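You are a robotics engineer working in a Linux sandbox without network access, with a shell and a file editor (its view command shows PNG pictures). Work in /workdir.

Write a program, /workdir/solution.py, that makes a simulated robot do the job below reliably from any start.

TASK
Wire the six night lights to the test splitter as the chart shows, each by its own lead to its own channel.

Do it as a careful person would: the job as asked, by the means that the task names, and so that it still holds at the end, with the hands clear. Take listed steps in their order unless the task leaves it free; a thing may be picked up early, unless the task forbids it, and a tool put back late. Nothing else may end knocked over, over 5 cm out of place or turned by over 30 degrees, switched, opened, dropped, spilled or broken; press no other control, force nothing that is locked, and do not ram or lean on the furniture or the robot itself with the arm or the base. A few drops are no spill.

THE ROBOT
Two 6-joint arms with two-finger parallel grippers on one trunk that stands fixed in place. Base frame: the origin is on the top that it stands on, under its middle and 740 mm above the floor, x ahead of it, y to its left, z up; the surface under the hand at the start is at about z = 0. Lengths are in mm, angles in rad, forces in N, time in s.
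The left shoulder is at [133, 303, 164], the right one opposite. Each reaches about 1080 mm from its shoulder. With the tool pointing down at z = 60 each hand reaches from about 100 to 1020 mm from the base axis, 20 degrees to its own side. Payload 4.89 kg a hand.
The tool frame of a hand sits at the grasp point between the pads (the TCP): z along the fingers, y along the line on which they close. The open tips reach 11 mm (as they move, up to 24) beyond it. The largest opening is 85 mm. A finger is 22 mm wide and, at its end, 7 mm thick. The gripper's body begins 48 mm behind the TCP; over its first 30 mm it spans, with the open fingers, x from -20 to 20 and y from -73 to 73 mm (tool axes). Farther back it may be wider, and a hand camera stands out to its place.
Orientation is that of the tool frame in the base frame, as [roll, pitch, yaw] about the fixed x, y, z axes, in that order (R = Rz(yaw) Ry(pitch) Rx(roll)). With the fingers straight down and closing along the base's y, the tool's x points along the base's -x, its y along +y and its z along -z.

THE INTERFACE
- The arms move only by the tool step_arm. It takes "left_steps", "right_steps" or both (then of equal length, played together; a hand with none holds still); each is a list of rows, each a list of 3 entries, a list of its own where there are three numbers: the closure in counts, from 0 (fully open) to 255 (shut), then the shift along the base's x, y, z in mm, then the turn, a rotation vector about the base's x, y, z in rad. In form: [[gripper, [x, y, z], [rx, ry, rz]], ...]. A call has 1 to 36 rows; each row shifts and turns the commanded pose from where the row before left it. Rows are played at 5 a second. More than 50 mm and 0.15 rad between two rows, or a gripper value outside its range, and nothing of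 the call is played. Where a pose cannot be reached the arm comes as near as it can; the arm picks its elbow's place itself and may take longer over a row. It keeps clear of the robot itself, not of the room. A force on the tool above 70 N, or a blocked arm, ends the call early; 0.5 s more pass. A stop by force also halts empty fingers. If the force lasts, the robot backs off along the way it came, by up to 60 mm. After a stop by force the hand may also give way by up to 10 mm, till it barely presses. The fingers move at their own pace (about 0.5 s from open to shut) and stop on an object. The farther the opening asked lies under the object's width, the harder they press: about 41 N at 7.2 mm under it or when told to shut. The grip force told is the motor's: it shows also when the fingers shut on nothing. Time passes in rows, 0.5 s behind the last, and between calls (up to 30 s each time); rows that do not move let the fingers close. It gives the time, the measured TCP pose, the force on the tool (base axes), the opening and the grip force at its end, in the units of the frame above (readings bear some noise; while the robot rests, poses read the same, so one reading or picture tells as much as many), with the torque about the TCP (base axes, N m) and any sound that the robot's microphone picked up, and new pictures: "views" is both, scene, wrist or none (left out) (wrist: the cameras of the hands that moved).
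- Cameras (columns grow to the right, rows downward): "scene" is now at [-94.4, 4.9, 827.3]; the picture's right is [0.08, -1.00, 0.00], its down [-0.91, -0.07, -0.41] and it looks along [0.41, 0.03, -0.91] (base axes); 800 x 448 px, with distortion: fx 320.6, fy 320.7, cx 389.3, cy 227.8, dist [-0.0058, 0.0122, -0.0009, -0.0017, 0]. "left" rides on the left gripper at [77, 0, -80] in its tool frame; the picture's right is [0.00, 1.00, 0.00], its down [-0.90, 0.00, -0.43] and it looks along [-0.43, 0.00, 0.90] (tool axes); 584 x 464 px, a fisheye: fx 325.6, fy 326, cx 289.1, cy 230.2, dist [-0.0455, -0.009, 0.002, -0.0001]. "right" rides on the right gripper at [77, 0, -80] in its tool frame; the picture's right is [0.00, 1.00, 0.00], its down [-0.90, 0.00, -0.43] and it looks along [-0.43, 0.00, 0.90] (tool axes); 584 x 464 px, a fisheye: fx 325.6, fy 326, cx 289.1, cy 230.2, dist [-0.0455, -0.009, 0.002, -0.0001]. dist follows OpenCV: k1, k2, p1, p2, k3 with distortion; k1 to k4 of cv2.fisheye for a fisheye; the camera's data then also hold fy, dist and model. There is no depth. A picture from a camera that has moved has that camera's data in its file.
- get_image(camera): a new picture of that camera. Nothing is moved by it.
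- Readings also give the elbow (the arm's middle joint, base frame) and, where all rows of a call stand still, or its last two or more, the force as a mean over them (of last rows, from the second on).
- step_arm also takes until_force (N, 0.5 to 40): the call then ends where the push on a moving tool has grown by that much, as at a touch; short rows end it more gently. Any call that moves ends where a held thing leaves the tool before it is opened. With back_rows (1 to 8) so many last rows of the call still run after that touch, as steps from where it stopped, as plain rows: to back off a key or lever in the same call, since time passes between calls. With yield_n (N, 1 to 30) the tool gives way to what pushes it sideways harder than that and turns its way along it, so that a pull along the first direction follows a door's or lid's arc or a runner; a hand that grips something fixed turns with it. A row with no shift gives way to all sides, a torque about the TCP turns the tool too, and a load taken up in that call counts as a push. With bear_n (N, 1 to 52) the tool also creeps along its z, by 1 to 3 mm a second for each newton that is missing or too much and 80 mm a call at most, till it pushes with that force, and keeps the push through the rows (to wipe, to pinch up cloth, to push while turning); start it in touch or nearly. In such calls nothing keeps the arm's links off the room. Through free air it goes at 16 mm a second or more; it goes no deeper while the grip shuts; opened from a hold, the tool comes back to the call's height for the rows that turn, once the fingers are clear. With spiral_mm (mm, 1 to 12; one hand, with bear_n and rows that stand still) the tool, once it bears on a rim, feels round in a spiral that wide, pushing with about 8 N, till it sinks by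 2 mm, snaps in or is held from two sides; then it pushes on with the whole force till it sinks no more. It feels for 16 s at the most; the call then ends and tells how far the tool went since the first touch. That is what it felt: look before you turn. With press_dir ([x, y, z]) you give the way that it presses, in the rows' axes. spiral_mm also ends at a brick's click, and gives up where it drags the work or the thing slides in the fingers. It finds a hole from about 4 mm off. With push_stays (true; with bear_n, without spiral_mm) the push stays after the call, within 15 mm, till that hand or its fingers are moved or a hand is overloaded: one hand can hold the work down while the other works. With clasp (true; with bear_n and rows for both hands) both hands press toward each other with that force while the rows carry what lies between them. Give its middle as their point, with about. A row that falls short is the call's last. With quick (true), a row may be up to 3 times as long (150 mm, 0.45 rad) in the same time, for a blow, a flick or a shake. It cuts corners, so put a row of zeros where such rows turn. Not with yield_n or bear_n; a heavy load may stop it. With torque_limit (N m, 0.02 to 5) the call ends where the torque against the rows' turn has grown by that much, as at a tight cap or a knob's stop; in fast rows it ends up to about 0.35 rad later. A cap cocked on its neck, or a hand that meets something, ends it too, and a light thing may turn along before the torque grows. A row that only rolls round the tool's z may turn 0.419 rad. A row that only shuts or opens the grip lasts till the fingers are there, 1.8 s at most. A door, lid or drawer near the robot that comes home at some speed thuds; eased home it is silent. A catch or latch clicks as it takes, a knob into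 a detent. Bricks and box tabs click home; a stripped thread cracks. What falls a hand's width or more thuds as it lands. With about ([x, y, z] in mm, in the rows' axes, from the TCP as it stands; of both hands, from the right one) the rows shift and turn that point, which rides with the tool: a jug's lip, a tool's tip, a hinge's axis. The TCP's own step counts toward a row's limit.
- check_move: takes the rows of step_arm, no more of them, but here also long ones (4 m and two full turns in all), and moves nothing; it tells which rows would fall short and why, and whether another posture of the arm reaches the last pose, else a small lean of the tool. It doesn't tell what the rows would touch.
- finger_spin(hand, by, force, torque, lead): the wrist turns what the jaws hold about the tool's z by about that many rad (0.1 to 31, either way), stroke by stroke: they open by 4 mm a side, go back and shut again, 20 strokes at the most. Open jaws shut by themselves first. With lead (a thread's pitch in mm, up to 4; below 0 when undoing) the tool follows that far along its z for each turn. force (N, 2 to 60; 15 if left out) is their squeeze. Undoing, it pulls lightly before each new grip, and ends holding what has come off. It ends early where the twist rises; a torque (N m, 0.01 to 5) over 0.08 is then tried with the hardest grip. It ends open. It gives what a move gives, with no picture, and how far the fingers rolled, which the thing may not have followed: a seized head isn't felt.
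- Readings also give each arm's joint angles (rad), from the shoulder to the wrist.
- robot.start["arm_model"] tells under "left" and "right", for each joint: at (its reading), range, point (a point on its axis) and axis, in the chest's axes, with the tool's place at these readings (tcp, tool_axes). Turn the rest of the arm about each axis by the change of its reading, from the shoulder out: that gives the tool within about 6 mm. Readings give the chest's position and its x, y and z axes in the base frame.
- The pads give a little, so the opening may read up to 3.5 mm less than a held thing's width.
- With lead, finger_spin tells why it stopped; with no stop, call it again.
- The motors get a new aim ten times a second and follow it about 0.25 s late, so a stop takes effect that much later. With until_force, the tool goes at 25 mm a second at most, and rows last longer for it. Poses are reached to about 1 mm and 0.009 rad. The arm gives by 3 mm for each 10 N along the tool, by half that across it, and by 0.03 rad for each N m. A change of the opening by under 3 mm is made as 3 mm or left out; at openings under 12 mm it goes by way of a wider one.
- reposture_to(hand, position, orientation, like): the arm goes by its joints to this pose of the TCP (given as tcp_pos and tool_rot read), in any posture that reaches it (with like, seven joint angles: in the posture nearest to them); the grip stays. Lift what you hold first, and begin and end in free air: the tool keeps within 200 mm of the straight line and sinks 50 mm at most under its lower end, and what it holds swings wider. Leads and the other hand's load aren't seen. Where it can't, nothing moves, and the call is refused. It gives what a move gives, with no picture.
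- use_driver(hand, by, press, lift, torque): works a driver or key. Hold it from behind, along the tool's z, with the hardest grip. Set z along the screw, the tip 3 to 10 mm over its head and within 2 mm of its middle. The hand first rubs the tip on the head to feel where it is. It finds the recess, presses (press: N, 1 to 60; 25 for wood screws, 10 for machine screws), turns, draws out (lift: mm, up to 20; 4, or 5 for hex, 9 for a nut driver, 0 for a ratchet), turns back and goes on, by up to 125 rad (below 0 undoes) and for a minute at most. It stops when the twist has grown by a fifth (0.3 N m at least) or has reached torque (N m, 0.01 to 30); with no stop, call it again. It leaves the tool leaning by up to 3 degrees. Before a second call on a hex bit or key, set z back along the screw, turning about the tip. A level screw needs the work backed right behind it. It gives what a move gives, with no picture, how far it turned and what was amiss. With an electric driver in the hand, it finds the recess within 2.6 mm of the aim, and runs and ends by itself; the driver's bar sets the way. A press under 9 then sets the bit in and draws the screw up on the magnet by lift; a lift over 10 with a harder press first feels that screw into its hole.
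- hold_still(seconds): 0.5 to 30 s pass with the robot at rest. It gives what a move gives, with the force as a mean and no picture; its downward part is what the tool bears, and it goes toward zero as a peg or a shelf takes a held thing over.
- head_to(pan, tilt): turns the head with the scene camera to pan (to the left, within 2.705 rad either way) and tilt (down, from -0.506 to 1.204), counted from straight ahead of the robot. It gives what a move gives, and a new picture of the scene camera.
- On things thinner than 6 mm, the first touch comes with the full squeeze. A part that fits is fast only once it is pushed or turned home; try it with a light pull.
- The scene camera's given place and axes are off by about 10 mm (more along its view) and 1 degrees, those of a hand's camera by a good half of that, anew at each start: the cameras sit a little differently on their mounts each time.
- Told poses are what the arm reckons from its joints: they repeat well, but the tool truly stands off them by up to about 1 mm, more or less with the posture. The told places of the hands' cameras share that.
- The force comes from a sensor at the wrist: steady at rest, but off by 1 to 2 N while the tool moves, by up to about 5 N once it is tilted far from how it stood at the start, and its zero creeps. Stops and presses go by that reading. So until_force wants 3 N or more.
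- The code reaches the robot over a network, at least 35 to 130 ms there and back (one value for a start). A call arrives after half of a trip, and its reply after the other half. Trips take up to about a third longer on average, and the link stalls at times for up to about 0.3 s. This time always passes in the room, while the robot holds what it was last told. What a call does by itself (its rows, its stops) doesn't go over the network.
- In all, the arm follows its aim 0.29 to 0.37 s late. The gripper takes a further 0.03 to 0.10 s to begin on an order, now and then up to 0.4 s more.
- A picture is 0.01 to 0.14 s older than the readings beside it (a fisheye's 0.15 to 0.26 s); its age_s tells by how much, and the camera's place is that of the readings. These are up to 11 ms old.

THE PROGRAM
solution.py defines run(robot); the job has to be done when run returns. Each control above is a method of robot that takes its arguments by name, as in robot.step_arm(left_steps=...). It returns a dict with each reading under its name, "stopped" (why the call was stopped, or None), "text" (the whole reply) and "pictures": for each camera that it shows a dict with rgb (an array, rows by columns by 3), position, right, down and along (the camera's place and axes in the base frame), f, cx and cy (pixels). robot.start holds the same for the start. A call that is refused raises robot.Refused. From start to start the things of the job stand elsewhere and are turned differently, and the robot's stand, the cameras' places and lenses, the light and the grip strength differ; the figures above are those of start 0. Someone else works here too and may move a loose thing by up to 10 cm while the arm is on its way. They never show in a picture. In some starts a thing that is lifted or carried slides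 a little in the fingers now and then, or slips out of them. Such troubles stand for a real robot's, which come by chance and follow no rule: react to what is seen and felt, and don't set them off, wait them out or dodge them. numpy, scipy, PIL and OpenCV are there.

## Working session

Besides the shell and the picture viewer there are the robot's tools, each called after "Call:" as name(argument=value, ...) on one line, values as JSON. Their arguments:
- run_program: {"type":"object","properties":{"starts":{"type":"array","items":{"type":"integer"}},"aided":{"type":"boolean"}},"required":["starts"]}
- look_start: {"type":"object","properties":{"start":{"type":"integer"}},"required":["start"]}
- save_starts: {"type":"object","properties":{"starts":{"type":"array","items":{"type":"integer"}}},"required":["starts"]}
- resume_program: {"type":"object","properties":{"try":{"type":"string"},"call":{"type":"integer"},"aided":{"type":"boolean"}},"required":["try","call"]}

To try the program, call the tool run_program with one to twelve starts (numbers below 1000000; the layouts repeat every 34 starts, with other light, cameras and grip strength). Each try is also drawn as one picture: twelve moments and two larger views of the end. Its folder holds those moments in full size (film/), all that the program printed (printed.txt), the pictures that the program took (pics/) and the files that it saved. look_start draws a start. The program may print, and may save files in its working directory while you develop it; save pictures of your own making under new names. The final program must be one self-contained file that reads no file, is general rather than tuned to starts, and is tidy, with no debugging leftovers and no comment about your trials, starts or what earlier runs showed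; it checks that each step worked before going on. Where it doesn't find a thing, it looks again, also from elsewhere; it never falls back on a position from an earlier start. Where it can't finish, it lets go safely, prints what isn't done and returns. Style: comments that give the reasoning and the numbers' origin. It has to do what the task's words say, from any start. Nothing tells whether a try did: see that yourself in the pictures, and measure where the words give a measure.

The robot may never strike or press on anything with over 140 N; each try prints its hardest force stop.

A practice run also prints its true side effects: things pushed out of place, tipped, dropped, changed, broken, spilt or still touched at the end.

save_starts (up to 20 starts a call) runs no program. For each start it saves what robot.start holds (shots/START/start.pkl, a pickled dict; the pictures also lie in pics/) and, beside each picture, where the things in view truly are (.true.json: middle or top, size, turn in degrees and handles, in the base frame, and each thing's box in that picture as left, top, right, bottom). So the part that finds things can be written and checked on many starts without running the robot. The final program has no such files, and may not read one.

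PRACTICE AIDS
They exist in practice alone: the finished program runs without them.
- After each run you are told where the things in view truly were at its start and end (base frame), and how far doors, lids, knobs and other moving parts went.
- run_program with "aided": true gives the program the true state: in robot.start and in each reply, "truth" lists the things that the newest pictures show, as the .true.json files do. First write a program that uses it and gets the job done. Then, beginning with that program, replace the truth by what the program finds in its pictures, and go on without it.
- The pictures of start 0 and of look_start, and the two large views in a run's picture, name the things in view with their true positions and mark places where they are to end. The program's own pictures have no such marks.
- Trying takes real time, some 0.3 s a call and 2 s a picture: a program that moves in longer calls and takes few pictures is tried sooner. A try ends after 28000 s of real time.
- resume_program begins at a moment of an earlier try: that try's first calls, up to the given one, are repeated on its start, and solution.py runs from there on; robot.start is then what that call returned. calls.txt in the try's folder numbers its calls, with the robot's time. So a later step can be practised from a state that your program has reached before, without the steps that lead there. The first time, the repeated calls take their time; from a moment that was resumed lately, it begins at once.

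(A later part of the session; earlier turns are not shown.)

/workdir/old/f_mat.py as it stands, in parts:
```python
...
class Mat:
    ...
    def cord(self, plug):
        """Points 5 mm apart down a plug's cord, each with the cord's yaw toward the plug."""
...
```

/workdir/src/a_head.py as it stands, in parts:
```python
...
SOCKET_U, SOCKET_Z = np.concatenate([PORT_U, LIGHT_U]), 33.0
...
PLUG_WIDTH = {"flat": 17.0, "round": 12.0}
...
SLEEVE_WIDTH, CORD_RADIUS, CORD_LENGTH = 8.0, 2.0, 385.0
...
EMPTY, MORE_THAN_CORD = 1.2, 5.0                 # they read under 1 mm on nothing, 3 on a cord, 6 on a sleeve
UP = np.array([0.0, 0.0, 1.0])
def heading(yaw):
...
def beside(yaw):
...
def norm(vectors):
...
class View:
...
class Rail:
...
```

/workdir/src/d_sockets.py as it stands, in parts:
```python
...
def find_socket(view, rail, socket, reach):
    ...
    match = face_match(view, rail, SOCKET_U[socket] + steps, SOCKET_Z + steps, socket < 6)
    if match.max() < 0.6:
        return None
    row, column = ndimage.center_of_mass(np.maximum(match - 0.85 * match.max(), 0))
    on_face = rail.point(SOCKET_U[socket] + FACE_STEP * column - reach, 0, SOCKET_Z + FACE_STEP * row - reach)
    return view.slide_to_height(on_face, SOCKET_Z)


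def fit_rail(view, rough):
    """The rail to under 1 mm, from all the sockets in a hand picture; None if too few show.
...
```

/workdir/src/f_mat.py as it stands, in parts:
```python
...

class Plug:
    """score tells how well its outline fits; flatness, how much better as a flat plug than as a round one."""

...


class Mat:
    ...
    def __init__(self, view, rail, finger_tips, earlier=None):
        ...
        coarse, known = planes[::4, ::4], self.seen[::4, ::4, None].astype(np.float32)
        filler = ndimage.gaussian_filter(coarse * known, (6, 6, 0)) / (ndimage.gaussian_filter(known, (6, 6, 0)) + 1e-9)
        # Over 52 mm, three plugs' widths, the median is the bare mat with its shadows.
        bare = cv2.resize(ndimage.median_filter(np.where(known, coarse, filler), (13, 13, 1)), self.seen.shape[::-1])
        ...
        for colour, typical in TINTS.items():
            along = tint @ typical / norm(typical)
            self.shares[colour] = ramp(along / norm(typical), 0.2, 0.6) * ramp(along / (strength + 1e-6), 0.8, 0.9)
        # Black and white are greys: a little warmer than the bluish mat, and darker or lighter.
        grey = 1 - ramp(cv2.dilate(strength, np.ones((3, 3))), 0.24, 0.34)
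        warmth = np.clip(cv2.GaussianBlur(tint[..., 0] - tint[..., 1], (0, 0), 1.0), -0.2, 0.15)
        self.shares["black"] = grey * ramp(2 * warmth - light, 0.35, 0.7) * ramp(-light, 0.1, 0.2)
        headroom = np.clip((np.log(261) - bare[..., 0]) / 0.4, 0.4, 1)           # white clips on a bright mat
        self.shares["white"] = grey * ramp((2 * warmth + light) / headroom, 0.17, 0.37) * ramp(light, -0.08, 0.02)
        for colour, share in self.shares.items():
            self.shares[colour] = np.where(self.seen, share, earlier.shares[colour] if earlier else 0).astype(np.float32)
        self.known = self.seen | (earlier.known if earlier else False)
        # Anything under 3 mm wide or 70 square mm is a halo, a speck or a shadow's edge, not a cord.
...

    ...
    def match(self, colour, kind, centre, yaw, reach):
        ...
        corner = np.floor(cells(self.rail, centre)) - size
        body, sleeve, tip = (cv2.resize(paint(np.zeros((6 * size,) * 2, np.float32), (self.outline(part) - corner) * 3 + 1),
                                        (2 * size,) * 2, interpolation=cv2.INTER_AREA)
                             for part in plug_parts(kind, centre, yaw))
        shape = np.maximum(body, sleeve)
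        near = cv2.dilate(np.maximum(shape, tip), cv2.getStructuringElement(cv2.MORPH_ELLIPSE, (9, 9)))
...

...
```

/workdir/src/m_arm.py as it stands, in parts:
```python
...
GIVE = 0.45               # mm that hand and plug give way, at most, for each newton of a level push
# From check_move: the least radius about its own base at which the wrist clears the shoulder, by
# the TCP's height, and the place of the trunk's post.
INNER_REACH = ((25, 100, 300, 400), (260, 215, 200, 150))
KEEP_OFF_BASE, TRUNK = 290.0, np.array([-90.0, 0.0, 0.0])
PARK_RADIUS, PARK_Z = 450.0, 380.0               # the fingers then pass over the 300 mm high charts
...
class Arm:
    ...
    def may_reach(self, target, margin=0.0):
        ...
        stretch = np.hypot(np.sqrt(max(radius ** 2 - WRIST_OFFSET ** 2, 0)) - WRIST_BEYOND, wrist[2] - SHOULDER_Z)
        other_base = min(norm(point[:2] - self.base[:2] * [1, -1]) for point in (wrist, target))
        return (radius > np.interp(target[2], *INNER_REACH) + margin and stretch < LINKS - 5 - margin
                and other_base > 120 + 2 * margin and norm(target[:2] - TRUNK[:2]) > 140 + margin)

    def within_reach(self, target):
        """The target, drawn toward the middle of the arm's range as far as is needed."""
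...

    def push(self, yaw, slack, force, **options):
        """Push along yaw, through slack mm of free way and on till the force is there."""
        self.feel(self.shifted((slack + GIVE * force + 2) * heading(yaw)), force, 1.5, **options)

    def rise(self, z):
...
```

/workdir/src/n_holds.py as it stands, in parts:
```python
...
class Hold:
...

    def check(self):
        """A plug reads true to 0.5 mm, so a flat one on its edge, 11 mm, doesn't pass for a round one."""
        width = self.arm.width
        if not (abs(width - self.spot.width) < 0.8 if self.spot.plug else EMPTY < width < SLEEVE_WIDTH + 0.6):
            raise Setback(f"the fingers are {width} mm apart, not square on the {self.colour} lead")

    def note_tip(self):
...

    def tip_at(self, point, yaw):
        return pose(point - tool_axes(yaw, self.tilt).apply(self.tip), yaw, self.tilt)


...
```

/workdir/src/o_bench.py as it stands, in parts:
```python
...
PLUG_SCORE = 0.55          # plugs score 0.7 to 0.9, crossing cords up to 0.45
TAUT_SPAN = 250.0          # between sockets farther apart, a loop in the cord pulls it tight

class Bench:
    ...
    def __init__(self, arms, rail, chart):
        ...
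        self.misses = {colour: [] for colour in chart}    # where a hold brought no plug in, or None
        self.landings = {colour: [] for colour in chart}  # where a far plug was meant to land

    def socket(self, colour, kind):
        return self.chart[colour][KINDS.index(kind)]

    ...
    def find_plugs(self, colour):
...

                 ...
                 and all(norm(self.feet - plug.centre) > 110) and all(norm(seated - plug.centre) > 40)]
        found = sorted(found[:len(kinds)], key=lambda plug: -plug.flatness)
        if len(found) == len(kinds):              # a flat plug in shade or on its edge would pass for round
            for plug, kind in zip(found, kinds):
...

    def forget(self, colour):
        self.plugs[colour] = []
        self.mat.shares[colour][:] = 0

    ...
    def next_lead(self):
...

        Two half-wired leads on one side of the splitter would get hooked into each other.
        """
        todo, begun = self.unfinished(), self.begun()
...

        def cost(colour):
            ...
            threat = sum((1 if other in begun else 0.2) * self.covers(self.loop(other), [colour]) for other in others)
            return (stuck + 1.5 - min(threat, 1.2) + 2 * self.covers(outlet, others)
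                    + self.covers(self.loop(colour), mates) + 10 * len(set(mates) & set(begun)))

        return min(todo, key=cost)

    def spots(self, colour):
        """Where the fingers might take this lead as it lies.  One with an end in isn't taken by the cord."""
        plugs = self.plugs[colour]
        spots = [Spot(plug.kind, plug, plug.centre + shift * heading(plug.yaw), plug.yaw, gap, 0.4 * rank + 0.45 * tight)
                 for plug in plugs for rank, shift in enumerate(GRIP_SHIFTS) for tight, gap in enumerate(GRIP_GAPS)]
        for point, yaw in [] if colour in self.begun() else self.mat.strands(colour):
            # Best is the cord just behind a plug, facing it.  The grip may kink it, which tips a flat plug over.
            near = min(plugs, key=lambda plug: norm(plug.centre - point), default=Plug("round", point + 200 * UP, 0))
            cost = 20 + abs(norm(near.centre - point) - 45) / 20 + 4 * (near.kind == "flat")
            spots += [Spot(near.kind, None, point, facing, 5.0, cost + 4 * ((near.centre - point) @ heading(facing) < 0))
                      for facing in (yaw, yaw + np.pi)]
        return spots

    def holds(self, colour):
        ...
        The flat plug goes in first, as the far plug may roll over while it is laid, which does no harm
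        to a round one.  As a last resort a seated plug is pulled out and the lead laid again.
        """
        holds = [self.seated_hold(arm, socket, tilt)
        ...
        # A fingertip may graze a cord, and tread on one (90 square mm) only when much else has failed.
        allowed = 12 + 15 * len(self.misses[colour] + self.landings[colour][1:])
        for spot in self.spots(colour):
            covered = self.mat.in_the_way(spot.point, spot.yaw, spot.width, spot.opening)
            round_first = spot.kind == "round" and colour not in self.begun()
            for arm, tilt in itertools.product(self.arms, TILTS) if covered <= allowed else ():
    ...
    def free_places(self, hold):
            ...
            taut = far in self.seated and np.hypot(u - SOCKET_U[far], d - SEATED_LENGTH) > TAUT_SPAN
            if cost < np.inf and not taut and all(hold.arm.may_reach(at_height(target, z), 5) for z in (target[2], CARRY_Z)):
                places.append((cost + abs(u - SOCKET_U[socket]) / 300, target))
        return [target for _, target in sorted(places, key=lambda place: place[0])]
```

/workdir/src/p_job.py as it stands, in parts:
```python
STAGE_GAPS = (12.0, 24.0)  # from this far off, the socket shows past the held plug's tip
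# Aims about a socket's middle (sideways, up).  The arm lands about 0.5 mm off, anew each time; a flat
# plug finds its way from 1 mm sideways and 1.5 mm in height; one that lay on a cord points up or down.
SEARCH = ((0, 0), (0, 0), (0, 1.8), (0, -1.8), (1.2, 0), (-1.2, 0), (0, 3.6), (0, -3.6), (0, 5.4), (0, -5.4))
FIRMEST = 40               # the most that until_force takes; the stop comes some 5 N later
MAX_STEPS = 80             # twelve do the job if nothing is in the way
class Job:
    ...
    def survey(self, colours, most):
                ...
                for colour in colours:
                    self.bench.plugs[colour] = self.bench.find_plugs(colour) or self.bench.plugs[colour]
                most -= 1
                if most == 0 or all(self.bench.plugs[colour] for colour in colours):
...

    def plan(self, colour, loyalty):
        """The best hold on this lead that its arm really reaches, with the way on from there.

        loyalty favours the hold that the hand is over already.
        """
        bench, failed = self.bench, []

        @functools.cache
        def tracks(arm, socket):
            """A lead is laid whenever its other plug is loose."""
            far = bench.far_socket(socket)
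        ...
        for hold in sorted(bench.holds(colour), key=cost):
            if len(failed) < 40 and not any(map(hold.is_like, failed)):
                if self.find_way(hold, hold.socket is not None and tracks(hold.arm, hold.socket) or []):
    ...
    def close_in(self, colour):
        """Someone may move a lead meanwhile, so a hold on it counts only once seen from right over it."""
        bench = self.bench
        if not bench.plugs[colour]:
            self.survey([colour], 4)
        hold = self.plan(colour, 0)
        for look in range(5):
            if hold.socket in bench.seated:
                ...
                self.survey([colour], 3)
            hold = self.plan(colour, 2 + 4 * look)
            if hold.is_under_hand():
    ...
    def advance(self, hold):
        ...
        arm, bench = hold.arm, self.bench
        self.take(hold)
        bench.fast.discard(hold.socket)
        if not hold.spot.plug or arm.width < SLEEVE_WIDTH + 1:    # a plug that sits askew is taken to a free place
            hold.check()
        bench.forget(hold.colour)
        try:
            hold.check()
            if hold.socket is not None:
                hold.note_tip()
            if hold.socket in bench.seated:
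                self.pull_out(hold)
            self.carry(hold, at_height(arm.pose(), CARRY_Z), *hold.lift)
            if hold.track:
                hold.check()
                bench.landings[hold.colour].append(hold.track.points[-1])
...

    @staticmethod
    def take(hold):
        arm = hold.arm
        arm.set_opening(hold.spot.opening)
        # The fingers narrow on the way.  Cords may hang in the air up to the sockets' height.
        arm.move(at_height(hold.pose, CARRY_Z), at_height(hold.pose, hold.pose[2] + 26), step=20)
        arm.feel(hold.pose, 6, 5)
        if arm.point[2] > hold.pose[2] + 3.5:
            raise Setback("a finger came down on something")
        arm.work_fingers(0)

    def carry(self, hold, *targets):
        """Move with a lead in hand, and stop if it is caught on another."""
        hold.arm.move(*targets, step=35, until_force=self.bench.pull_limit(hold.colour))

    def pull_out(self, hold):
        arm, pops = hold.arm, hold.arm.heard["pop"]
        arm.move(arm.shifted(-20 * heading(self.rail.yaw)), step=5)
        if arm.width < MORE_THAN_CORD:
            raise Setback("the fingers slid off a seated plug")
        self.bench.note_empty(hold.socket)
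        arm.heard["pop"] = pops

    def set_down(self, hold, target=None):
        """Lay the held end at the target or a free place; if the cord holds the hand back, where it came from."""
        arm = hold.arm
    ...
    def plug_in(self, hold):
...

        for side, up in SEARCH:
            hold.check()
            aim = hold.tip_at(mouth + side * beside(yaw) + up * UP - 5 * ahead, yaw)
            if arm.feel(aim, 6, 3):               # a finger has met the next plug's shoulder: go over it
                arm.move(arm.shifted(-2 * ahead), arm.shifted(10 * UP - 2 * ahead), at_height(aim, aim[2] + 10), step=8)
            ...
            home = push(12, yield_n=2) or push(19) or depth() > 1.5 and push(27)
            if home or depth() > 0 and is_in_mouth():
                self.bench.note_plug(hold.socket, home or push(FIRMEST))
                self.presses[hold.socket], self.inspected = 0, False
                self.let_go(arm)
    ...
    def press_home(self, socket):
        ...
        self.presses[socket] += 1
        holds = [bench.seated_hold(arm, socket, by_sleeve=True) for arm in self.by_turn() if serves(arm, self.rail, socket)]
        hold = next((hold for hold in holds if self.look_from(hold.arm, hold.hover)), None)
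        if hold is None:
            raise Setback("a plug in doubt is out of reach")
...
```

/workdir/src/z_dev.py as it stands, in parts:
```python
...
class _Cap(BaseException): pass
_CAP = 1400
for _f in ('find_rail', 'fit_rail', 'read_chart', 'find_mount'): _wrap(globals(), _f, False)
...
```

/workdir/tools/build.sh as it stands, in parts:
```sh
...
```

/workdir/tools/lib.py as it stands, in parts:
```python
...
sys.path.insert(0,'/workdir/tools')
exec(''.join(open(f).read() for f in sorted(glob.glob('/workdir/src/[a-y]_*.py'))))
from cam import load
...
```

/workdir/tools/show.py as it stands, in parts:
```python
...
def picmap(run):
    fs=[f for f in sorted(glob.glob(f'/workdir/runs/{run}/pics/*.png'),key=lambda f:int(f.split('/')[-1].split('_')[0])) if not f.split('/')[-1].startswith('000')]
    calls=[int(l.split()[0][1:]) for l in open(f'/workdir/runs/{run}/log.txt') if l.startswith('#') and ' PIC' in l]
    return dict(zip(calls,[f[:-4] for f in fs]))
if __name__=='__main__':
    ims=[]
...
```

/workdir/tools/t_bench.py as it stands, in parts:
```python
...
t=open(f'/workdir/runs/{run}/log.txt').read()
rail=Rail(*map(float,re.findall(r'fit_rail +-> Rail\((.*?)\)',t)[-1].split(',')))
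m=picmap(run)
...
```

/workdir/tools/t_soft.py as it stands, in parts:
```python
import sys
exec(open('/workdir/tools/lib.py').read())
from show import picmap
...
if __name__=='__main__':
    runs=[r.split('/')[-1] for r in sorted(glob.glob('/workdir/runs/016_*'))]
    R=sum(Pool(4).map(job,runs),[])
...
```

View /workdir/v/m.png

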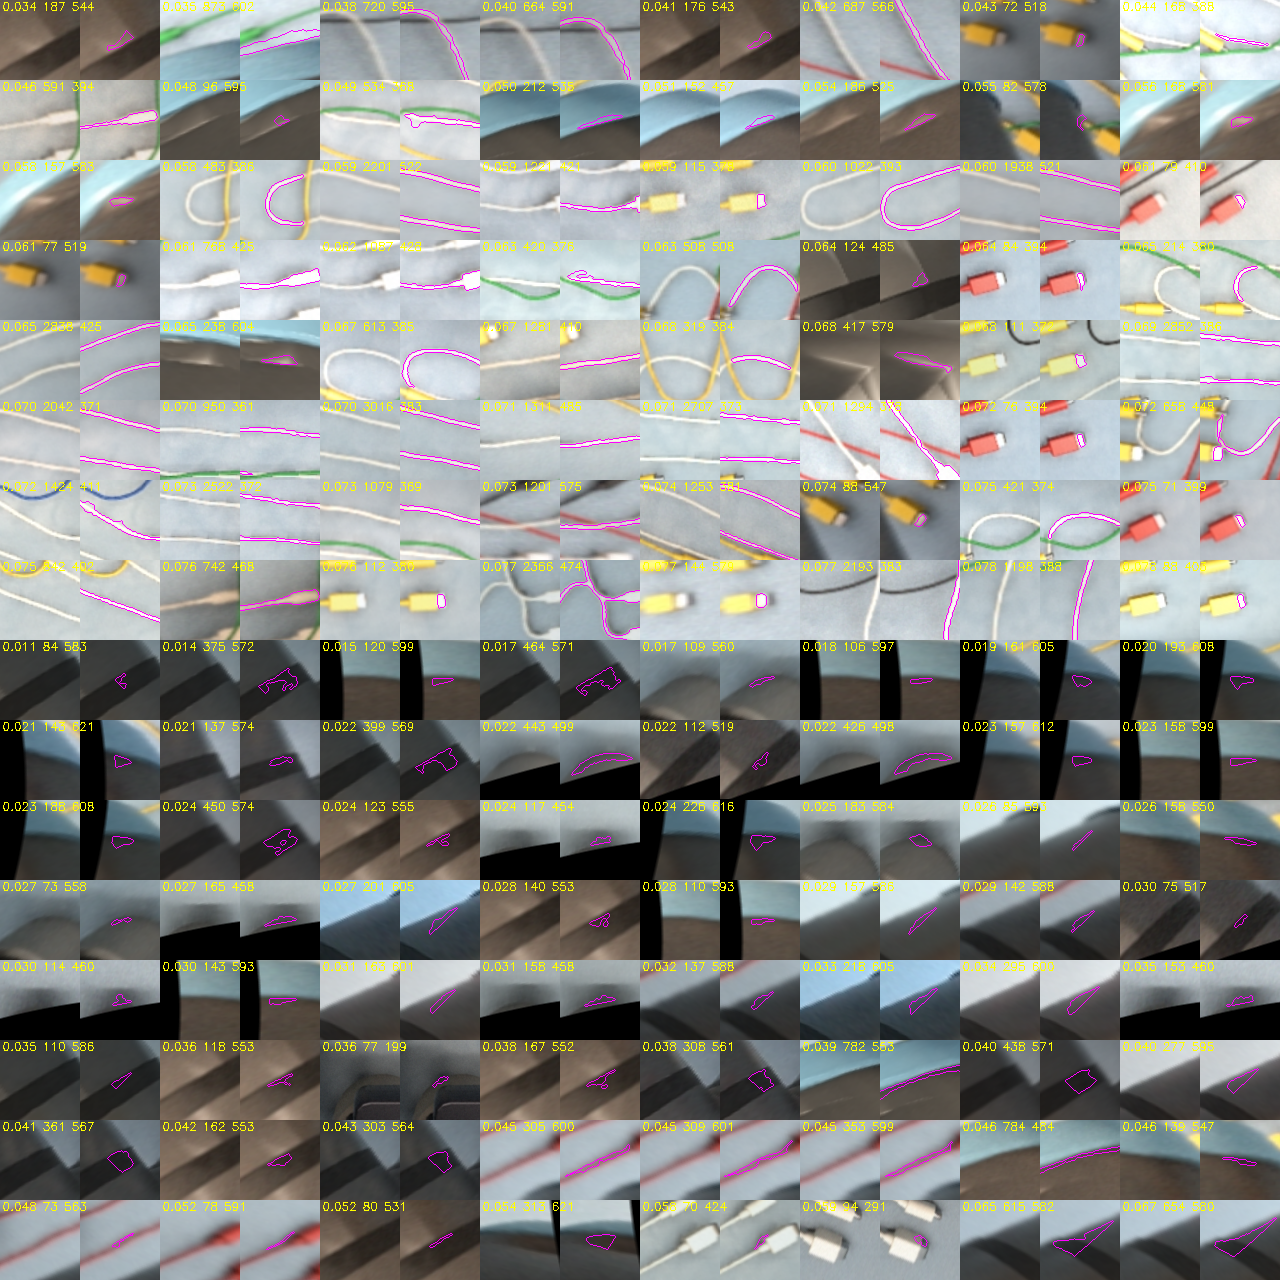

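```bash
cd /workdir; python3 - <<'EOF'
import re
def sub(f, a, b):
    s=open('src/'+f).read(); assert s.count(a)==1, (f, a, s.count(a)); open('src/'+f,'w').write(s.replace(a,b))
# ---- mat
sub('f_mat.py','''class Plug:
''','''def sharp_edged(share, light):
    """Less the parts that fade out softly, as light between two shadows does.  A lead's edge is 4 % a mm or more."""
    parts, _ = ndimage.label(share > 0.3, np.ones((3, 3)))
    rim = (parts > 0) & ~ndimage.binary_erosion(parts)
    votes = np.sign(ndimage.gaussian_gradient_magnitude(light, 1.0) - 0.03) * rim
    return share * (np.bincount(parts.ravel(), votes.ravel()) >= 0)[parts]


class Plug:
''')
sub('f_mat.py','''        filler = ndimage.gaussian_filter(coarse * known, (6, 6, 0)) / (ndimage.gaussian_filter(known, (6, 6, 0)) + 1e-9)
''','''        blur = functools.partial(ndimage.gaussian_filter, sigma=(6, 6, 0))
        filler = blur(coarse * known) / (blur(known) + 1e-9)
''')
sub('f_mat.py','''            along = tint @ typical / norm(typical)
            self.shares[colour] = ramp(along / norm(typical), 0.2, 0.6) * ramp(along / (strength + 1e-6), 0.8, 0.9)
''','''            along = tint @ typical / norm(typical)
            share = ramp(along / norm(typical), 0.2, 0.6) * ramp(along / (strength + 1e-6), 0.8, 0.9)
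            # Glare pales a flat plug's top, so between its rims a faint tint will do.
            within = cv2.morphologyEx(share, cv2.MORPH_CLOSE, cv2.getStructuringElement(cv2.MORPH_ELLIPSE, (15, 15)))
            self.shares[colour] = np.maximum(share, within * ramp(along / norm(typical), 0.2, 0.35))
''')
sub('f_mat.py','''        self.shares["white"] = grey * ramp((2 * warmth + light) / headroom, 0.17, 0.37) * ramp(light, -0.08, 0.02)
        for colour, share in self.shares.items():
            self.shares[colour] = np.where(self.seen, share, earlier.shares[colour] if earlier else 0).astype(np.float32)
''','''        white = grey * ramp((2 * warmth + light) / headroom, 0.17, 0.37) * ramp(light, -0.08, 0.02)
        self.shares["white"] = sharp_edged(white * self.seen, planes[..., 0])
        for colour, share in self.shares.items():
            self.shares[colour] = np.float32(np.where(self.seen, share, earlier.shares[colour] if earlier else 0))
''')
# ---- socket gate
sub('d_sockets.py','''    if match.max() < 0.6:
        return None
    row, column = ndimage.center_of_mass(np.maximum(match - 0.85 * match.max(), 0))
    on_face = rail.point(SOCKET_U[socket] + FACE_STEP * column - reach, 0, SOCKET_Z + FACE_STEP * row - reach)
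    return view.slide_to_height(on_face, SOCKET_Z)
''','''    if match.max() < 0.6:
        return None
    up, side = FACE_STEP * np.array(ndimage.center_of_mass(np.maximum(match - 0.85 * match.max(), 0))) - reach
    # A socket matches by about 0.8, a held plug's tip by up to 0.65: the farther off, the surer it must be.
    if match.max() < min(0.55 + 0.04 * np.hypot(up, side), 0.72):
        return None
    return view.slide_to_height(rail.point(SOCKET_U[socket] + side, 0, SOCKET_Z + up), SOCKET_Z)
''')
# ---- arm
sub('m_arm.py','''        other_base = min(norm(point[:2] - self.base[:2] * [1, -1]) for point in (wrist, target))
        return (radius > np.interp(target[2], *INNER_REACH) + margin and stretch < LINKS - 5 - margin
                and other_base > 120 + 2 * margin and norm(target[:2] - TRUNK[:2]) > 140 + margin)
''','''        other_base = min(norm(point[:2] - self.base[:2] * [1, -1]) for point in (wrist, target))
        return (radius > np.interp(target[2], *INNER_REACH) + margin and stretch < LINKS - 5 - margin
                and other_base > np.interp(target[2], *OTHER_ARM) + 2 * margin
                and norm(target[:2] - TRUNK[:2]) > 140 + margin)
''')
sub('m_arm.py','''# From check_move: the least radius about its own base at which the wrist clears the shoulder, by
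# the TCP's height, and the place of the trunk's post.
INNER_REACH = ((25, 100, 300, 400), (260, 215, 200, 150))
''','''# From check_move, by the TCP's height: the least radius about its own base at which the wrist clears
# the shoulder, and about the other arm's base when that is parked.  Also the place of the trunk's post.
INNER_REACH, OTHER_ARM = ((25, 100, 300, 400), (260, 215, 200, 150)), ((110, 300), (120, 195))
''')
sub('m_arm.py','''    def push(self, yaw, slack, force, **options):
        """Push along yaw, through slack mm of free way and on till the force is there."""
        self.feel(self.shifted((slack + GIVE * force + 2) * heading(yaw)), force, 1.5, **options)
''','''    def press(self, way, length, force, **options):
        """Aim length mm along the unit vector way.  A stop at the force takes the load off; else it is done here."""
        target = self.shifted(length * way)
        if not self.feel(target, force, 1.5, **options):
            self.play([[self.grip, ((self.point - target[:3]) @ way * way).tolist(), [0, 0, 0]]])

    def push(self, yaw, slack, force, **options):
        """Push along yaw, through slack mm of free way and on till the force is there."""
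        self.press(heading(yaw), slack + GIVE * force + 2, force, **options)
''')
# ---- holds
sub('n_holds.py','''    def check(self):
        """A plug reads true to 0.5 mm, so a flat one on its edge, 11 mm, doesn't pass for a round one."""
        width = self.arm.width
        if not (abs(width - self.spot.width) < 0.8 if self.spot.plug else EMPTY < width < SLEEVE_WIDTH + 0.6):
            raise Setback(f"the fingers are {width} mm apart, not square on the {self.colour} lead")
''','''    def kind_in_hand(self):
        """A plug reads true to 0.5 mm, so a flat one on its edge, 11 mm, doesn't pass for a round one."""
        return next((kind for kind, width in PLUG_WIDTH.items() if abs(self.arm.width - width) < 0.7), None)

    def check(self):
        width = self.arm.width
        if not (self.kind_in_hand() == self.spot.kind if self.spot.plug else EMPTY < width < SLEEVE_WIDTH + 0.6):
            raise Setback(f"the fingers are {width} mm apart, not square on the {self.colour} lead")
''')
sub('n_holds.py','''    def tip_at(self, point, yaw):
        return pose(point - tool_axes(yaw, self.tilt).apply(self.tip), yaw, self.tilt)
''','''    def tip_at(self, point, yaw, lean=0.0):
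        """The pose that puts the tip there.  Leaning back by over 35 degrees, the camera would sweep the cords."""
        tilt = min(self.tilt + lean, np.radians(35))
        return pose(point - tool_axes(yaw, tilt).apply(self.tip), yaw, tilt)
''')
# ---- bench
sub('o_bench.py','''        self.landings = {colour: [] for colour in chart}  # where a far plug was meant to land
''','''        self.landings = {colour: [] for colour in chart}  # where a far plug was meant to land
        self.felt = {colour: [] for colour in chart}      # place and kind of plugs that looked like the other kind
        self.hooked = set()                               # leads that rode along on another, or held the hand back
''')
sub('o_bench.py','''        found = sorted(found[:len(kinds)], key=lambda plug: -plug.flatness)
''','''        for plug, (place, kind) in itertools.product(found, self.felt[colour]):
            if norm(plug.centre - place) < 20:
                plug.kind, plug.flatness = kind, 1 if kind == "flat" else -1
        found = sorted(found[:len(kinds)], key=lambda plug: -plug.flatness)
''')
sub('o_bench.py','''    def forget(self, colour):
        self.plugs[colour] = []
''','''    def update_plugs(self, colour):
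        """What is out of view is taken to lie still.  Nobody else moves a lead by over 100 mm."""
        before, found = self.plugs[colour], self.find_plugs(colour)
        if before and found and all(norm(old.centre - new.centre) > 100 for old in before for new in found):
            self.hooked.add(colour)
        self.plugs[colour] = found or before

    def forget(self, colour):
        self.plugs[colour], self.felt[colour] = [], []
''')
sub('o_bench.py','''        Two half-wired leads on one side of the splitter would get hooked into each other.
        """''','''        Two half-wired leads on one side of the splitter would get hooked into each other.  A lead
        that is hooked into a half-wired one has to come out before that closes round it.
        """''')
sub('o_bench.py','''            return (stuck + 1.5 - min(threat, 1.2) + 2 * self.covers(outlet, others)
                    + self.covers(self.loop(colour), mates) + 10 * len(set(mates) & set(begun)))

        return min(todo, key=cost)

    def spots(self, colour):
        """Where the fingers might take this lead as it lies.  One with an end in isn't taken by the cord."""
        plugs = self.plugs[colour]
        spots = [Spot(plug.kind, plug, plug.centre + shift * heading(plug.yaw), plug.yaw, gap, 0.4 * rank + 0.45 * tight)
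                 for plug in plugs for rank, shift in enumerate(GRIP_SHIFTS) for tight, gap in enumerate(GRIP_GAPS)]
        for point, yaw in [] if colour in self.begun() else self.mat.strands(colour):
            # Best is the cord just behind a plug, facing it.  The grip may kink it, which tips a flat plug over.
            near = min(plugs, key=lambda plug: norm(plug.centre - point), default=Plug("round", point + 200 * UP, 0))
            cost = 20 + abs(norm(near.centre - point) - 45) / 20 + 4 * (near.kind == "flat")
            spots += [Spot(near.kind, None, point, facing, 5.0, cost + 4 * ((near.centre - point) @ heading(facing) < 0))
                      for facing in (yaw, yaw + np.pi)]
        return spots
''','''            hemmed_in = all(self.covered(spot) > GRAZE for spot in self.plug_spots(colour))
            return (stuck + 1.5 - min(threat, 1.2) + 2 * self.covers(outlet, others) + 2 * hemmed_in
                    + self.covers(self.loop(colour), mates) + 10 * len(set(mates) & set(begun)))

        best = min(todo, key=cost)
        if best in begun:
            close_by = self.mat.distance([best]) < 4
            for colour in todo:
                if colour in self.hooked and colour not in begun and np.any(self.mat.shares[colour][close_by] > 0.5):
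                    best = colour
        self.hooked.discard(best)
        return best

    def plug_spots(self, colour):
        return [Spot(plug.kind, plug, plug.centre + shift * heading(plug.yaw), plug.yaw, gap, 0.4 * rank + 0.45 * tight)
                for plug in self.plugs[colour]
                for rank, shift in enumerate(GRIP_SHIFTS) for tight, gap in enumerate(GRIP_GAPS)]

    def cord_spots(self, colour):
        """Best is the cord a little behind a plug, facing it.  The grip may kink it, which tips a flat plug over."""
        spots = []
        for point, yaw in self.mat.strands(colour):
            near = min(self.plugs[colour], key=lambda plug: norm(plug.centre - point),
                       default=Plug("round", point + 200 * UP, 0))
            ahead = near.centre - point
            cost = 20 + abs(norm(ahead) - 55) / 20 + 6 * (near.kind == "flat")
            spots += [Spot(near.kind, None, point, facing, 5.0, cost + 4 * (ahead @ heading(facing) < 0))
                      for facing in (yaw, yaw + np.pi)]
        return spots

    def covered(self, spot):
        return self.mat.in_the_way(spot.point, spot.yaw, spot.width, spot.opening)
''')
sub('o_bench.py','''        to a round one.  As a last resort a seated plug is pulled out and the lead laid again.
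''','''        to a round one.  The last resort is the cord or, if one end is in, to pull that out and lay the lead again.
''')
sub('o_bench.py','''        allowed = 12 + 15 * len(self.misses[colour] + self.landings[colour][1:])
        for spot in self.spots(colour):
            covered = self.mat.in_the_way(spot.point, spot.yaw, spot.width, spot.opening)
''','''        allowed = GRAZE + 15 * len(self.misses[colour] + self.landings[colour][1:])
        for spot in self.plug_spots(colour) + ([] if colour in self.begun() else self.cord_spots(colour)):
            covered = self.covered(spot)
''')
sub('o_bench.py','''TAUT_SPAN = 250.0 ''','''GRAZE = 12                 # square mm of lead under the fingertips that do no harm
TAUT_SPAN = 250.0 ''')
sub('o_bench.py','''            if cost < np.inf and not taut and all(hold.arm.may_reach(at_height(target, z), 5) for z in (target[2], CARRY_Z)):
''','''            in_reach = all(hold.arm.may_reach(at_height(target, z), 5) for z in (target[2], CARRY_Z))
            if cost < np.inf and in_reach and not taut:
''')
# ---- job
sub('p_job.py','''# Aims about a socket's middle (sideways, up).  The arm lands about 0.5 mm off, anew each time; a flat
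# plug finds its way from 1 mm sideways and 1.5 mm in height; one that lay on a cord points up or down.
SEARCH = ((0, 0), (0, 0), (0, 1.8), (0, -1.8), (1.2, 0), (-1.2, 0), (0, 3.6), (0, -3.6), (0, 5.4), (0, -5.4))
''','''# Aims about a socket's middle: sideways, up, and degrees of leaning back.  The arm lands about 0.5 mm
# off, anew each time.  A flat plug finds its way from 1 mm sideways, 1.5 mm in height and 8 degrees.
# One that lay on a cord sits high; one whose tail was raised points down, its tip 1.8 mm lower per 10 degrees.
SEARCH = ((0, 0, 0), (0, 0, 0), (0, 1.8, 10), (0, -1.8, 0), (0, 1.8, 0), (1.2, 0, 0), (-1.2, 0, 0), (0, 3.6, 20),
          (0, -3.6, 0), (0, 3.6, 0), (0, -5.4, 0))
''')
sub('p_job.py','''                    self.bench.plugs[colour] = self.bench.find_plugs(colour) or self.bench.plugs[colour]
''','''                    self.bench.update_plugs(colour)
''')
sub('p_job.py','''    def plan(self, colour, loyalty):
        """The best hold on this lead that its arm really reaches, with the way on from there.

        loyalty favours the hold that the hand is over already.
        """
        bench, failed = self.bench, []
''','''    def plan(self, colour, loyalty, failed):
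        """The best hold on this lead that its arm really reaches, with the way on from there.

        loyalty favours the hold that the hand is over already; failed gathers those out of reach.
        """
        bench = self.bench
''')
sub('p_job.py','len(failed) < 40','len(failed) < 60')
sub('p_job.py','''        bench = self.bench
        if not bench.plugs[colour]:
            self.survey([colour], 4)
        hold = self.plan(colour, 0)
''','''        bench, failed = self.bench, []
        if not bench.plugs[colour]:
            self.survey([colour], 4)
        hold = self.plan(colour, 0, failed)
''')
sub('p_job.py','self.plan(colour, 2 + 4 * look)','self.plan(colour, 2 + 4 * look, failed)')
sub('p_job.py','''        self.take(hold)
        bench.fast.discard(hold.socket)
        if not hold.spot.plug or arm.width < SLEEVE_WIDTH + 1:    # a plug that sits askew is taken to a free place
            hold.check()
        bench.forget(hold.colour)
        try:
            hold.check()
''','''        self.take(hold)
        bench.fast.discard(hold.socket)
        if not hold.spot.plug or arm.width < SLEEVE_WIDTH + 1:
            hold.check()
        elif hold.socket not in bench.seated:
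            if hold.kind_in_hand() not in (None, hold.spot.kind):
                bench.felt[hold.colour].append((hold.spot.plug.centre, hold.kind_in_hand()))
                hold.check()
            if bench.misses[hold.colour] or not hold.kind_in_hand():
                self.press_flat(hold)
        bench.forget(hold.colour)
        try:
            hold.check()                          # a plug that still sits askew is taken to a free place
''')
sub('p_job.py','''    def carry(self, hold, *targets):
        """Move with a lead in hand, and stop if it is caught on another."""
        hold.arm.move(*targets, step=35, until_force=self.bench.pull_limit(hold.colour))
''','''    @staticmethod
    def press_flat(hold):
        """Take a plug anew that a kinked cord may have propped up at its tail or on one side.

        Held lightly and 6 mm too high, it turns level against the table with some 15 N, and the pads slide
        down it with 25 N.  The arm gives by 9 mm under that, and the pads have 2 mm left to the table.
        """
        arm = hold.arm
        arm.work_fingers(hold.spot.opening)
        arm.move(at_height(hold.pose, hold.pose[2] + 6))
        arm.work_fingers(hold.spot.width - 2)
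        arm.press(-UP, 6 + 2 + 9, FIRMEST)
        if arm.point[2] > hold.pose[2] + 2.5:     # they have stuck, too high for a sound hold
            arm.work_fingers(hold.spot.opening)
            arm.feel(hold.pose, 6, 5)
        arm.work_fingers(0)

    def carry(self, hold, *targets):
        """Move with a lead in hand, and stop if it is caught on another."""
        try:
            hold.arm.move(*targets, step=35, until_force=self.bench.pull_limit(hold.colour))
        except Setback:
            self.bench.hooked.add(hold.colour)
            raise
''')
sub('p_job.py','''        for side, up in SEARCH:
            hold.check()
            aim = hold.tip_at(mouth + side * beside(yaw) + up * UP - 5 * ahead, yaw)
''','''        for side, up, lean in SEARCH:
            hold.check()
            aim = hold.tip_at(mouth + side * beside(yaw) + up * UP - 5 * ahead, yaw, np.radians(lean))
''')
sub('p_job.py','''            if home or depth() > 0 and is_in_mouth():
                self.bench.note_plug(hold.socket, home or push(FIRMEST))
''','''            started = home or depth() > 0 and is_in_mouth()
            home = home or started and push(FIRMEST)
            if home or started and depth() > 4.5:                 # one that is cocked jams at about 3 mm
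                self.bench.note_plug(hold.socket, home)
''')
sub('p_job.py','''        holds = [bench.seated_hold(arm, socket, by_sleeve=True) for arm in self.by_turn() if serves(arm, self.rail, socket)]
''','''        holds = [bench.seated_hold(arm, socket, by_sleeve=True)
                 for arm in self.by_turn() if serves(arm, self.rail, socket)]
''')
EOF
awk 'length>120{print FILENAME":"FNR": "length}' src/[a-y]_*.py; sed -n 36,44p src/e_chart.py
cat runs/016_start*/log.txt | grep "push<plug_in" | grep -o " w[0-9.]* " | sort | uniq -c
```

```text
src/e_chart.py:42: 122
src/f_mat.py:112: 124
    # The share of a figure's box in an icon's hue.  The white icon has none and takes the light that is left.
    along = np.einsum("lpc,ic->ilp", figures, tints / norm(tints)[:, None])
    alike = np.mean((along > 0.5) & (along > 0.95 * norm(figures)), axis=-1) * (norm(tints) > 0.15)[:, None]
    lights = linear_sum_assignment(-alike)[1]
    if unlike[channels, leads].max() > 0.9 or np.sort(alike[channels, lights])[1] < 0.1:
        return None
    return {list(SWATCHES)[lead]: (int(channel), 6 + int(light)) for channel, lead, light in zip(channels, leads, lights)}


     82  w11.5 
     48  w11.6 
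      4  w11.7 
      7  w11.8 
     20  w11.9 
     42  w12.0 
     11  w12.1 
      8  w12.2 
     22  w16.7 
    208  w16.8 
     17  w16.9 
      6  w17.1 
     30  w17.2 
      2  w17.3 
      2  w17.5 
```

```bash
cd /workdir; python3 - <<'EOF'
def sub(f, a, b):
    s=open('src/'+f).read(); assert s.count(a)==1, (f, a, s.count(a)); open('src/'+f,'w').write(s.replace(a,b))
sub('e_chart.py','''    return {list(SWATCHES)[lead]: (int(channel), 6 + int(light)) for channel, lead, light in zip(channels, leads, lights)}''','''    return {list(SWATCHES)[lead]: (int(channel), 6 + int(light))
            for channel, lead, light in zip(channels, leads, lights)}''')
sub('f_mat.py','''        body, sleeve, tip = (cv2.resize(paint(np.zeros((6 * size,) * 2, np.float32), (self.outline(part) - corner) * 3 + 1),
                                        (2 * size,) * 2, interpolation=cv2.INTER_AREA)
                             for part in plug_parts(kind, centre, yaw))
''','''        fine = [paint(np.zeros((6 * size,) * 2, np.float32), (self.outline(part) - corner) * 3 + 1)
                for part in plug_parts(kind, centre, yaw)]
        body, sleeve, tip = (cv2.resize(part, (2 * size,) * 2, interpolation=cv2.INTER_AREA) for part in fine)
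''')
EOF
cat > tools/t_reg.py <<'EOF'
"""t_reg.py out.pkl [srcdir]: plugs in stored pictures"""
import sys
src=sys.argv[2] if len(sys.argv)>2 else 'src'
exec(open('/workdir/tools/lib.py').read().replace('/workdir/src/',f'/workdir/{src}/'))
from show import picmap
from multiprocessing import Pool
def railof(run):
    t=open(f'/workdir/runs/{run}/log.txt').read()
    return Rail(*map(float,re.findall(r'fit_rail +-> Rail\((.*?)\)',t)[-1].split(',')))
def job(run):
    m=picmap(run);rail=railof(run);out={}
    calls=[int(l.split()[0][1:]) for l in open(f'/workdir/runs/{run}/log.txt') if l.startswith('#') and ' PIC' in l and 'scan<' in l and 'inspect' not in l]
    for n in calls[:12]:
        f=m[n];h=f.split('_')[-1];t=time.process_time()
        M=matof(load(f),mount(run,h),rail)
        out[run,n,'t']=time.process_time()-t
        for c in M.shares: out[run,n,c]=[(p.kind,p.centre,p.yaw,p.score,p.flatness) for p in M.plugs(c) if p.score>0.55]
    return out
if __name__=='__main__':
    runs=[r.split('/')[-1] for r in sorted(glob.glob('/workdir/runs/016_*'))]
    R={}
    for o in Pool(2).map(job,runs): R.update(o)
    pickle.dump(R,open(sys.argv[1],'wb'));print(len(R))
EOF
ls old/v16 | head -3; time python3 tools/t_reg.py v/old.pkl old/v16; time python3 tools/t_reg.py v/new.pkl
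cat > tools/t_cmp.py <<'EOF'
import pickle,numpy as np
A,B=(pickle.load(open(f'/workdir/v/{n}.pkl','rb')) for n in('old','new'))
print('time',np.median([v for k,v in A.items() if k[2]=='t']),np.median([v for k,v in B.items() if k[2]=='t']))
D=[]
for k in A:
    if k[2]=='t': continue
    for X,Y,n in((A,B,'lost'),(B,A,'new')):
        for p in X[k]:
            q=min(Y[k],key=lambda q:np.linalg.norm(q[1]-p[1]),default=None)
            if q is None or np.linalg.norm(q[1]-p[1])>8: print(n,k,p[0],p[1][:2].round(),round(float(p[3]),2))
            elif n=='lost':
                D.append((np.linalg.norm(q[1]-p[1]),abs((q[2]-p[2]+np.pi)%(2*np.pi)-np.pi)*57.3,q[3]-p[3]))
                if p[0]!=q[0] or D[-1][0]>2 or D[-1][1]>5: print('chg',k,p[0],q[0],p[1][:2].round(),np.round(D[-1],2))
print(len(D),np.percentile(D,[1,50,99],axis=0).round(3))
EOF
python3 tools/t_cmp.py
```

```text
a_head.py
b_rail.py
c_mount.py
1008
1008
time 0.31249891049999334 0.5064707350000033
lost ('016_start14', 75, 'white') round [ 365. -354.] 0.66
lost ('016_start14', 94, 'white') round [ 366. -351.] 0.71
new ('016_start14', 98, 'blue') flat [ 281. -138.] 0.81
new ('016_start14', 102, 'blue') flat [ 281. -139.] 0.82
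new ('016_start3', 124, 'blue') flat [363. -71.] 0.76
new ('016_start3', 132, 'blue') flat [363. -72.] 0.77
lost ('016_start35', 111, 'white') round [370.   5.] 0.59
lost ('016_start35', 111, 'white') round [290.   2.] 0.59
new ('016_start38', 9, 'white') round [228. 492.] 0.82
new ('016_start38', 63, 'yellow') round [196. 314.] 0.74
new ('016_start38', 86, 'yellow') flat [164. 292.] 0.57
lost ('016_start47', 11, 'white') round [ 21. 572.] 0.58
new ('016_start47', 11, 'white') round [217. 342.] 0.85
lost ('016_start47', 93, 'white') round [368. -47.] 0.61
new ('016_start59', 73, 'blue') flat [368. 184.] 0.78
chg ('016_start64', 61, 'red') round flat [172.   3.] [ 4.08  7.3  -0.  ]
new ('016_start66', 99, 'yellow') flat [167. 306.] 0.58
931 [[ 0.     0.    -0.006]
 [ 0.019  0.012  0.   ]
 [ 0.303  0.681  0.032]]
real	2m56.544s
user	5m26.113s
sys	0m2.559s

real	3m15.659s
user	6m5.936s
sys	0m2.637s
```

```bash
cd /workdir; cat tools/mock.py | head -60; sed -i "s/^_MODES = .*/_MODES = {}; _MODE = None/; s/^_CAP = 1400/_CAP = 1700/" src/z_dev.py; tools/build.sh; (timeout 250 python3 tools/mock.py 1 2>&1 | tail -8 | cut -c1-200) & (timeout 250 python3 tools/mock.py 2 2>&1 | tail -8 | cut -c1-200); wait
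```

```text
"""kinematic mock to exercise the code paths offline"""
exec(open('/workdir/tools/lib.py').read())
from show import picmap
from ov import railof
import random,sys
run_='014_start30';m=picmap(run_);t=open(f'/workdir/runs/{run_}/log.txt').read()
n=[int(l.split()[0][1:]) for l in t.splitlines() if ' PIC' in l and 'survey' in l][0]
pic=load(m[n]);h=m[n].split('_')[-1];mt=mount(run_,h);rail=railof(run_)
st=pickle.load(open('/workdir/shots/30/start.pkl','rb'))
random.seed(int(sys.argv[1]))
class R:
    start=st
    class Refused(Exception): pass
    s=dict(st);want=12
    def check_move(self,**k): return {'text':''}
    def step_arm(self,views=None,until_force=None,yield_n=None,**k):
        (hand,rows),=k.items();hand=hand[:-6];assert 0<len(rows)<=36
        p=np.array(self.s[hand+'_tcp_pos'],float);a=Rotation.from_euler('xyz',self.s[hand+'_tool_rot'])
        for g,d,r in rows:
            assert norm(np.array(d))<=50 and norm(np.array(r))<=0.15,(d,r)
            if until_force and until_force>=12 and norm(np.array(d))<1.6: continue
            p+=d;a=Rotation.from_rotvec(r)*a
        w=self.want if g==255 else 85*(1-g/255)
        stop='x' if until_force and random.random()<0.08 else None
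        self.s=dict(self.s,**{hand+'_tcp_pos':p,hand+'_tool_rot':a.as_euler('xyz'),hand+'_width':w,'stopped':stop,'pictures':{hand:pic},
          'heard':'snap' if until_force and until_force>18 and random.random()<.3 else 'pop' if random.random()<.004 else None})
        return self.s
r=R();job=Job(r);job.rail=rail
job.bench=Bench(job.arms,rail,{'blue':(0,8),'black':(1,6),'red':(2,7),'green':(3,11),'yellow':(4,9),'white':(5,10)})
V=View(pic,mt);pt,ax=toolpose(pic);Arm.view=lambda s:V;Arm.finger_tips=lambda s:pt+ax.apply([[11,43,11],[11,-43,11]])
_t=Job.take
def take(hold):
    r.want=random.choice([hold.spot.width if hold.spot.plug else random.choice([2,7])]*5+[0,19]);print(' take',hold.arm.hand,hold.colour,hold.spot.kind,bool(hold.spot.plug),hold.socket,round(hold.cost,1),r.want);_t(hold)
Job.take=staticmethod(take)
for i in range(30):
    t0=time.process_time()
    try:
        if not job.step(): break
    except Setback as e: print('again',e);job.free_hands()
    print(i,round(time.process_time()-t0,1),job.bench.seated,job.bench.fast)
job.report()
1597 solution.py
26 0.0 {0, 3, 4, 5, 6, 7, 8, 9, 10, 11} {0}
 take left green flat False 3 0.0 19
27 0.0 {0, 3, 4, 5, 6, 7, 8, 9, 10, 11} {0, 3}
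 take left yellow flat False 4 0.0 7
28 0.0 {0, 3, 4, 5, 6, 7, 8, 9, 10, 11} {0, 3, 4}
 take left white flat False 5 0.0 2
29 0.0 {0, 3, 4, 6, 7, 8, 9, 10, 11} {0, 3, 4}
Not done: the blue lead's round plug, the black lead's flat plug, the black lead's round plug, the red lead's flat plug, the red lead's round plug, the green lead's round plug, the yellow lead's round
again the right arm fell short of its aim
26 2.8 {1, 3, 4, 5, 6, 9, 10, 11} {1, 3, 4, 5, 6, 9, 10, 11}
 take right blue flat True 0 10.0 17.0
27 3.2 {0, 1, 3, 4, 5, 6, 9, 10, 11} {0, 1, 3, 4, 5, 6, 9, 10, 11}
 take right red round True 7 22.0 12.0
28 2.8 {0, 1, 3, 4, 5, 6, 7, 9, 10, 11} {0, 1, 3, 4, 5, 6, 7, 9, 10, 11}
29 1.1 {0, 1, 3, 4, 5, 6, 7, 9, 10, 11} set()
Not done: the blue lead's flat plug, the blue lead's round plug, the black lead's flat plug, the black lead's round plug, the red lead's flat plug, the red lead's round plug, the green lead's flat plu
```

```bash
cd /workdir; ls; ls src tools; wc -l src/*; ls runs | tail -20
```

```text
old
pics
runs
shots
solution.py
src
start0
tools
v
src:
a_head.py
b_rail.py
c_mount.py
d_sockets.py
e_chart.py
f_mat.py
m_arm.py
n_holds.py
o_bench.py
p_job.py
z_dev.py

tools:
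ba.py
build.sh
cam.py
exp_base.py
exp_level.py
exp_level2.py
exp_tip.py
head.py
last.py
lib.py
mat.py
mock.py
mont.py
ov.py
relay.py
show.py
slip.py
sum.py
t_bench.py
t_cmp.py
t_filled.py
t_reg.py
t_soft.py
t_soft2.py
t_under.py
tab.py
why.py
  134 src/a_head.py
   29 src/b_rail.py
   57 src/c_mount.py
   65 src/d_sockets.py
   45 src/e_chart.py
  194 src/f_mat.py
  198 src/m_arm.py
  135 src/n_holds.py
  241 src/o_bench.py
  402 src/p_job.py
   97 src/z_dev.py
 1597 total
014_start3
014_start30
014_start32
014_start4
014_start9
015_start4
016_start14
016_start3
016_start35
016_start38
016_start41
016_start43
016_start47
016_start51
016_start57
016_start59
016_start64
016_start66
017_start14
018_start38
```

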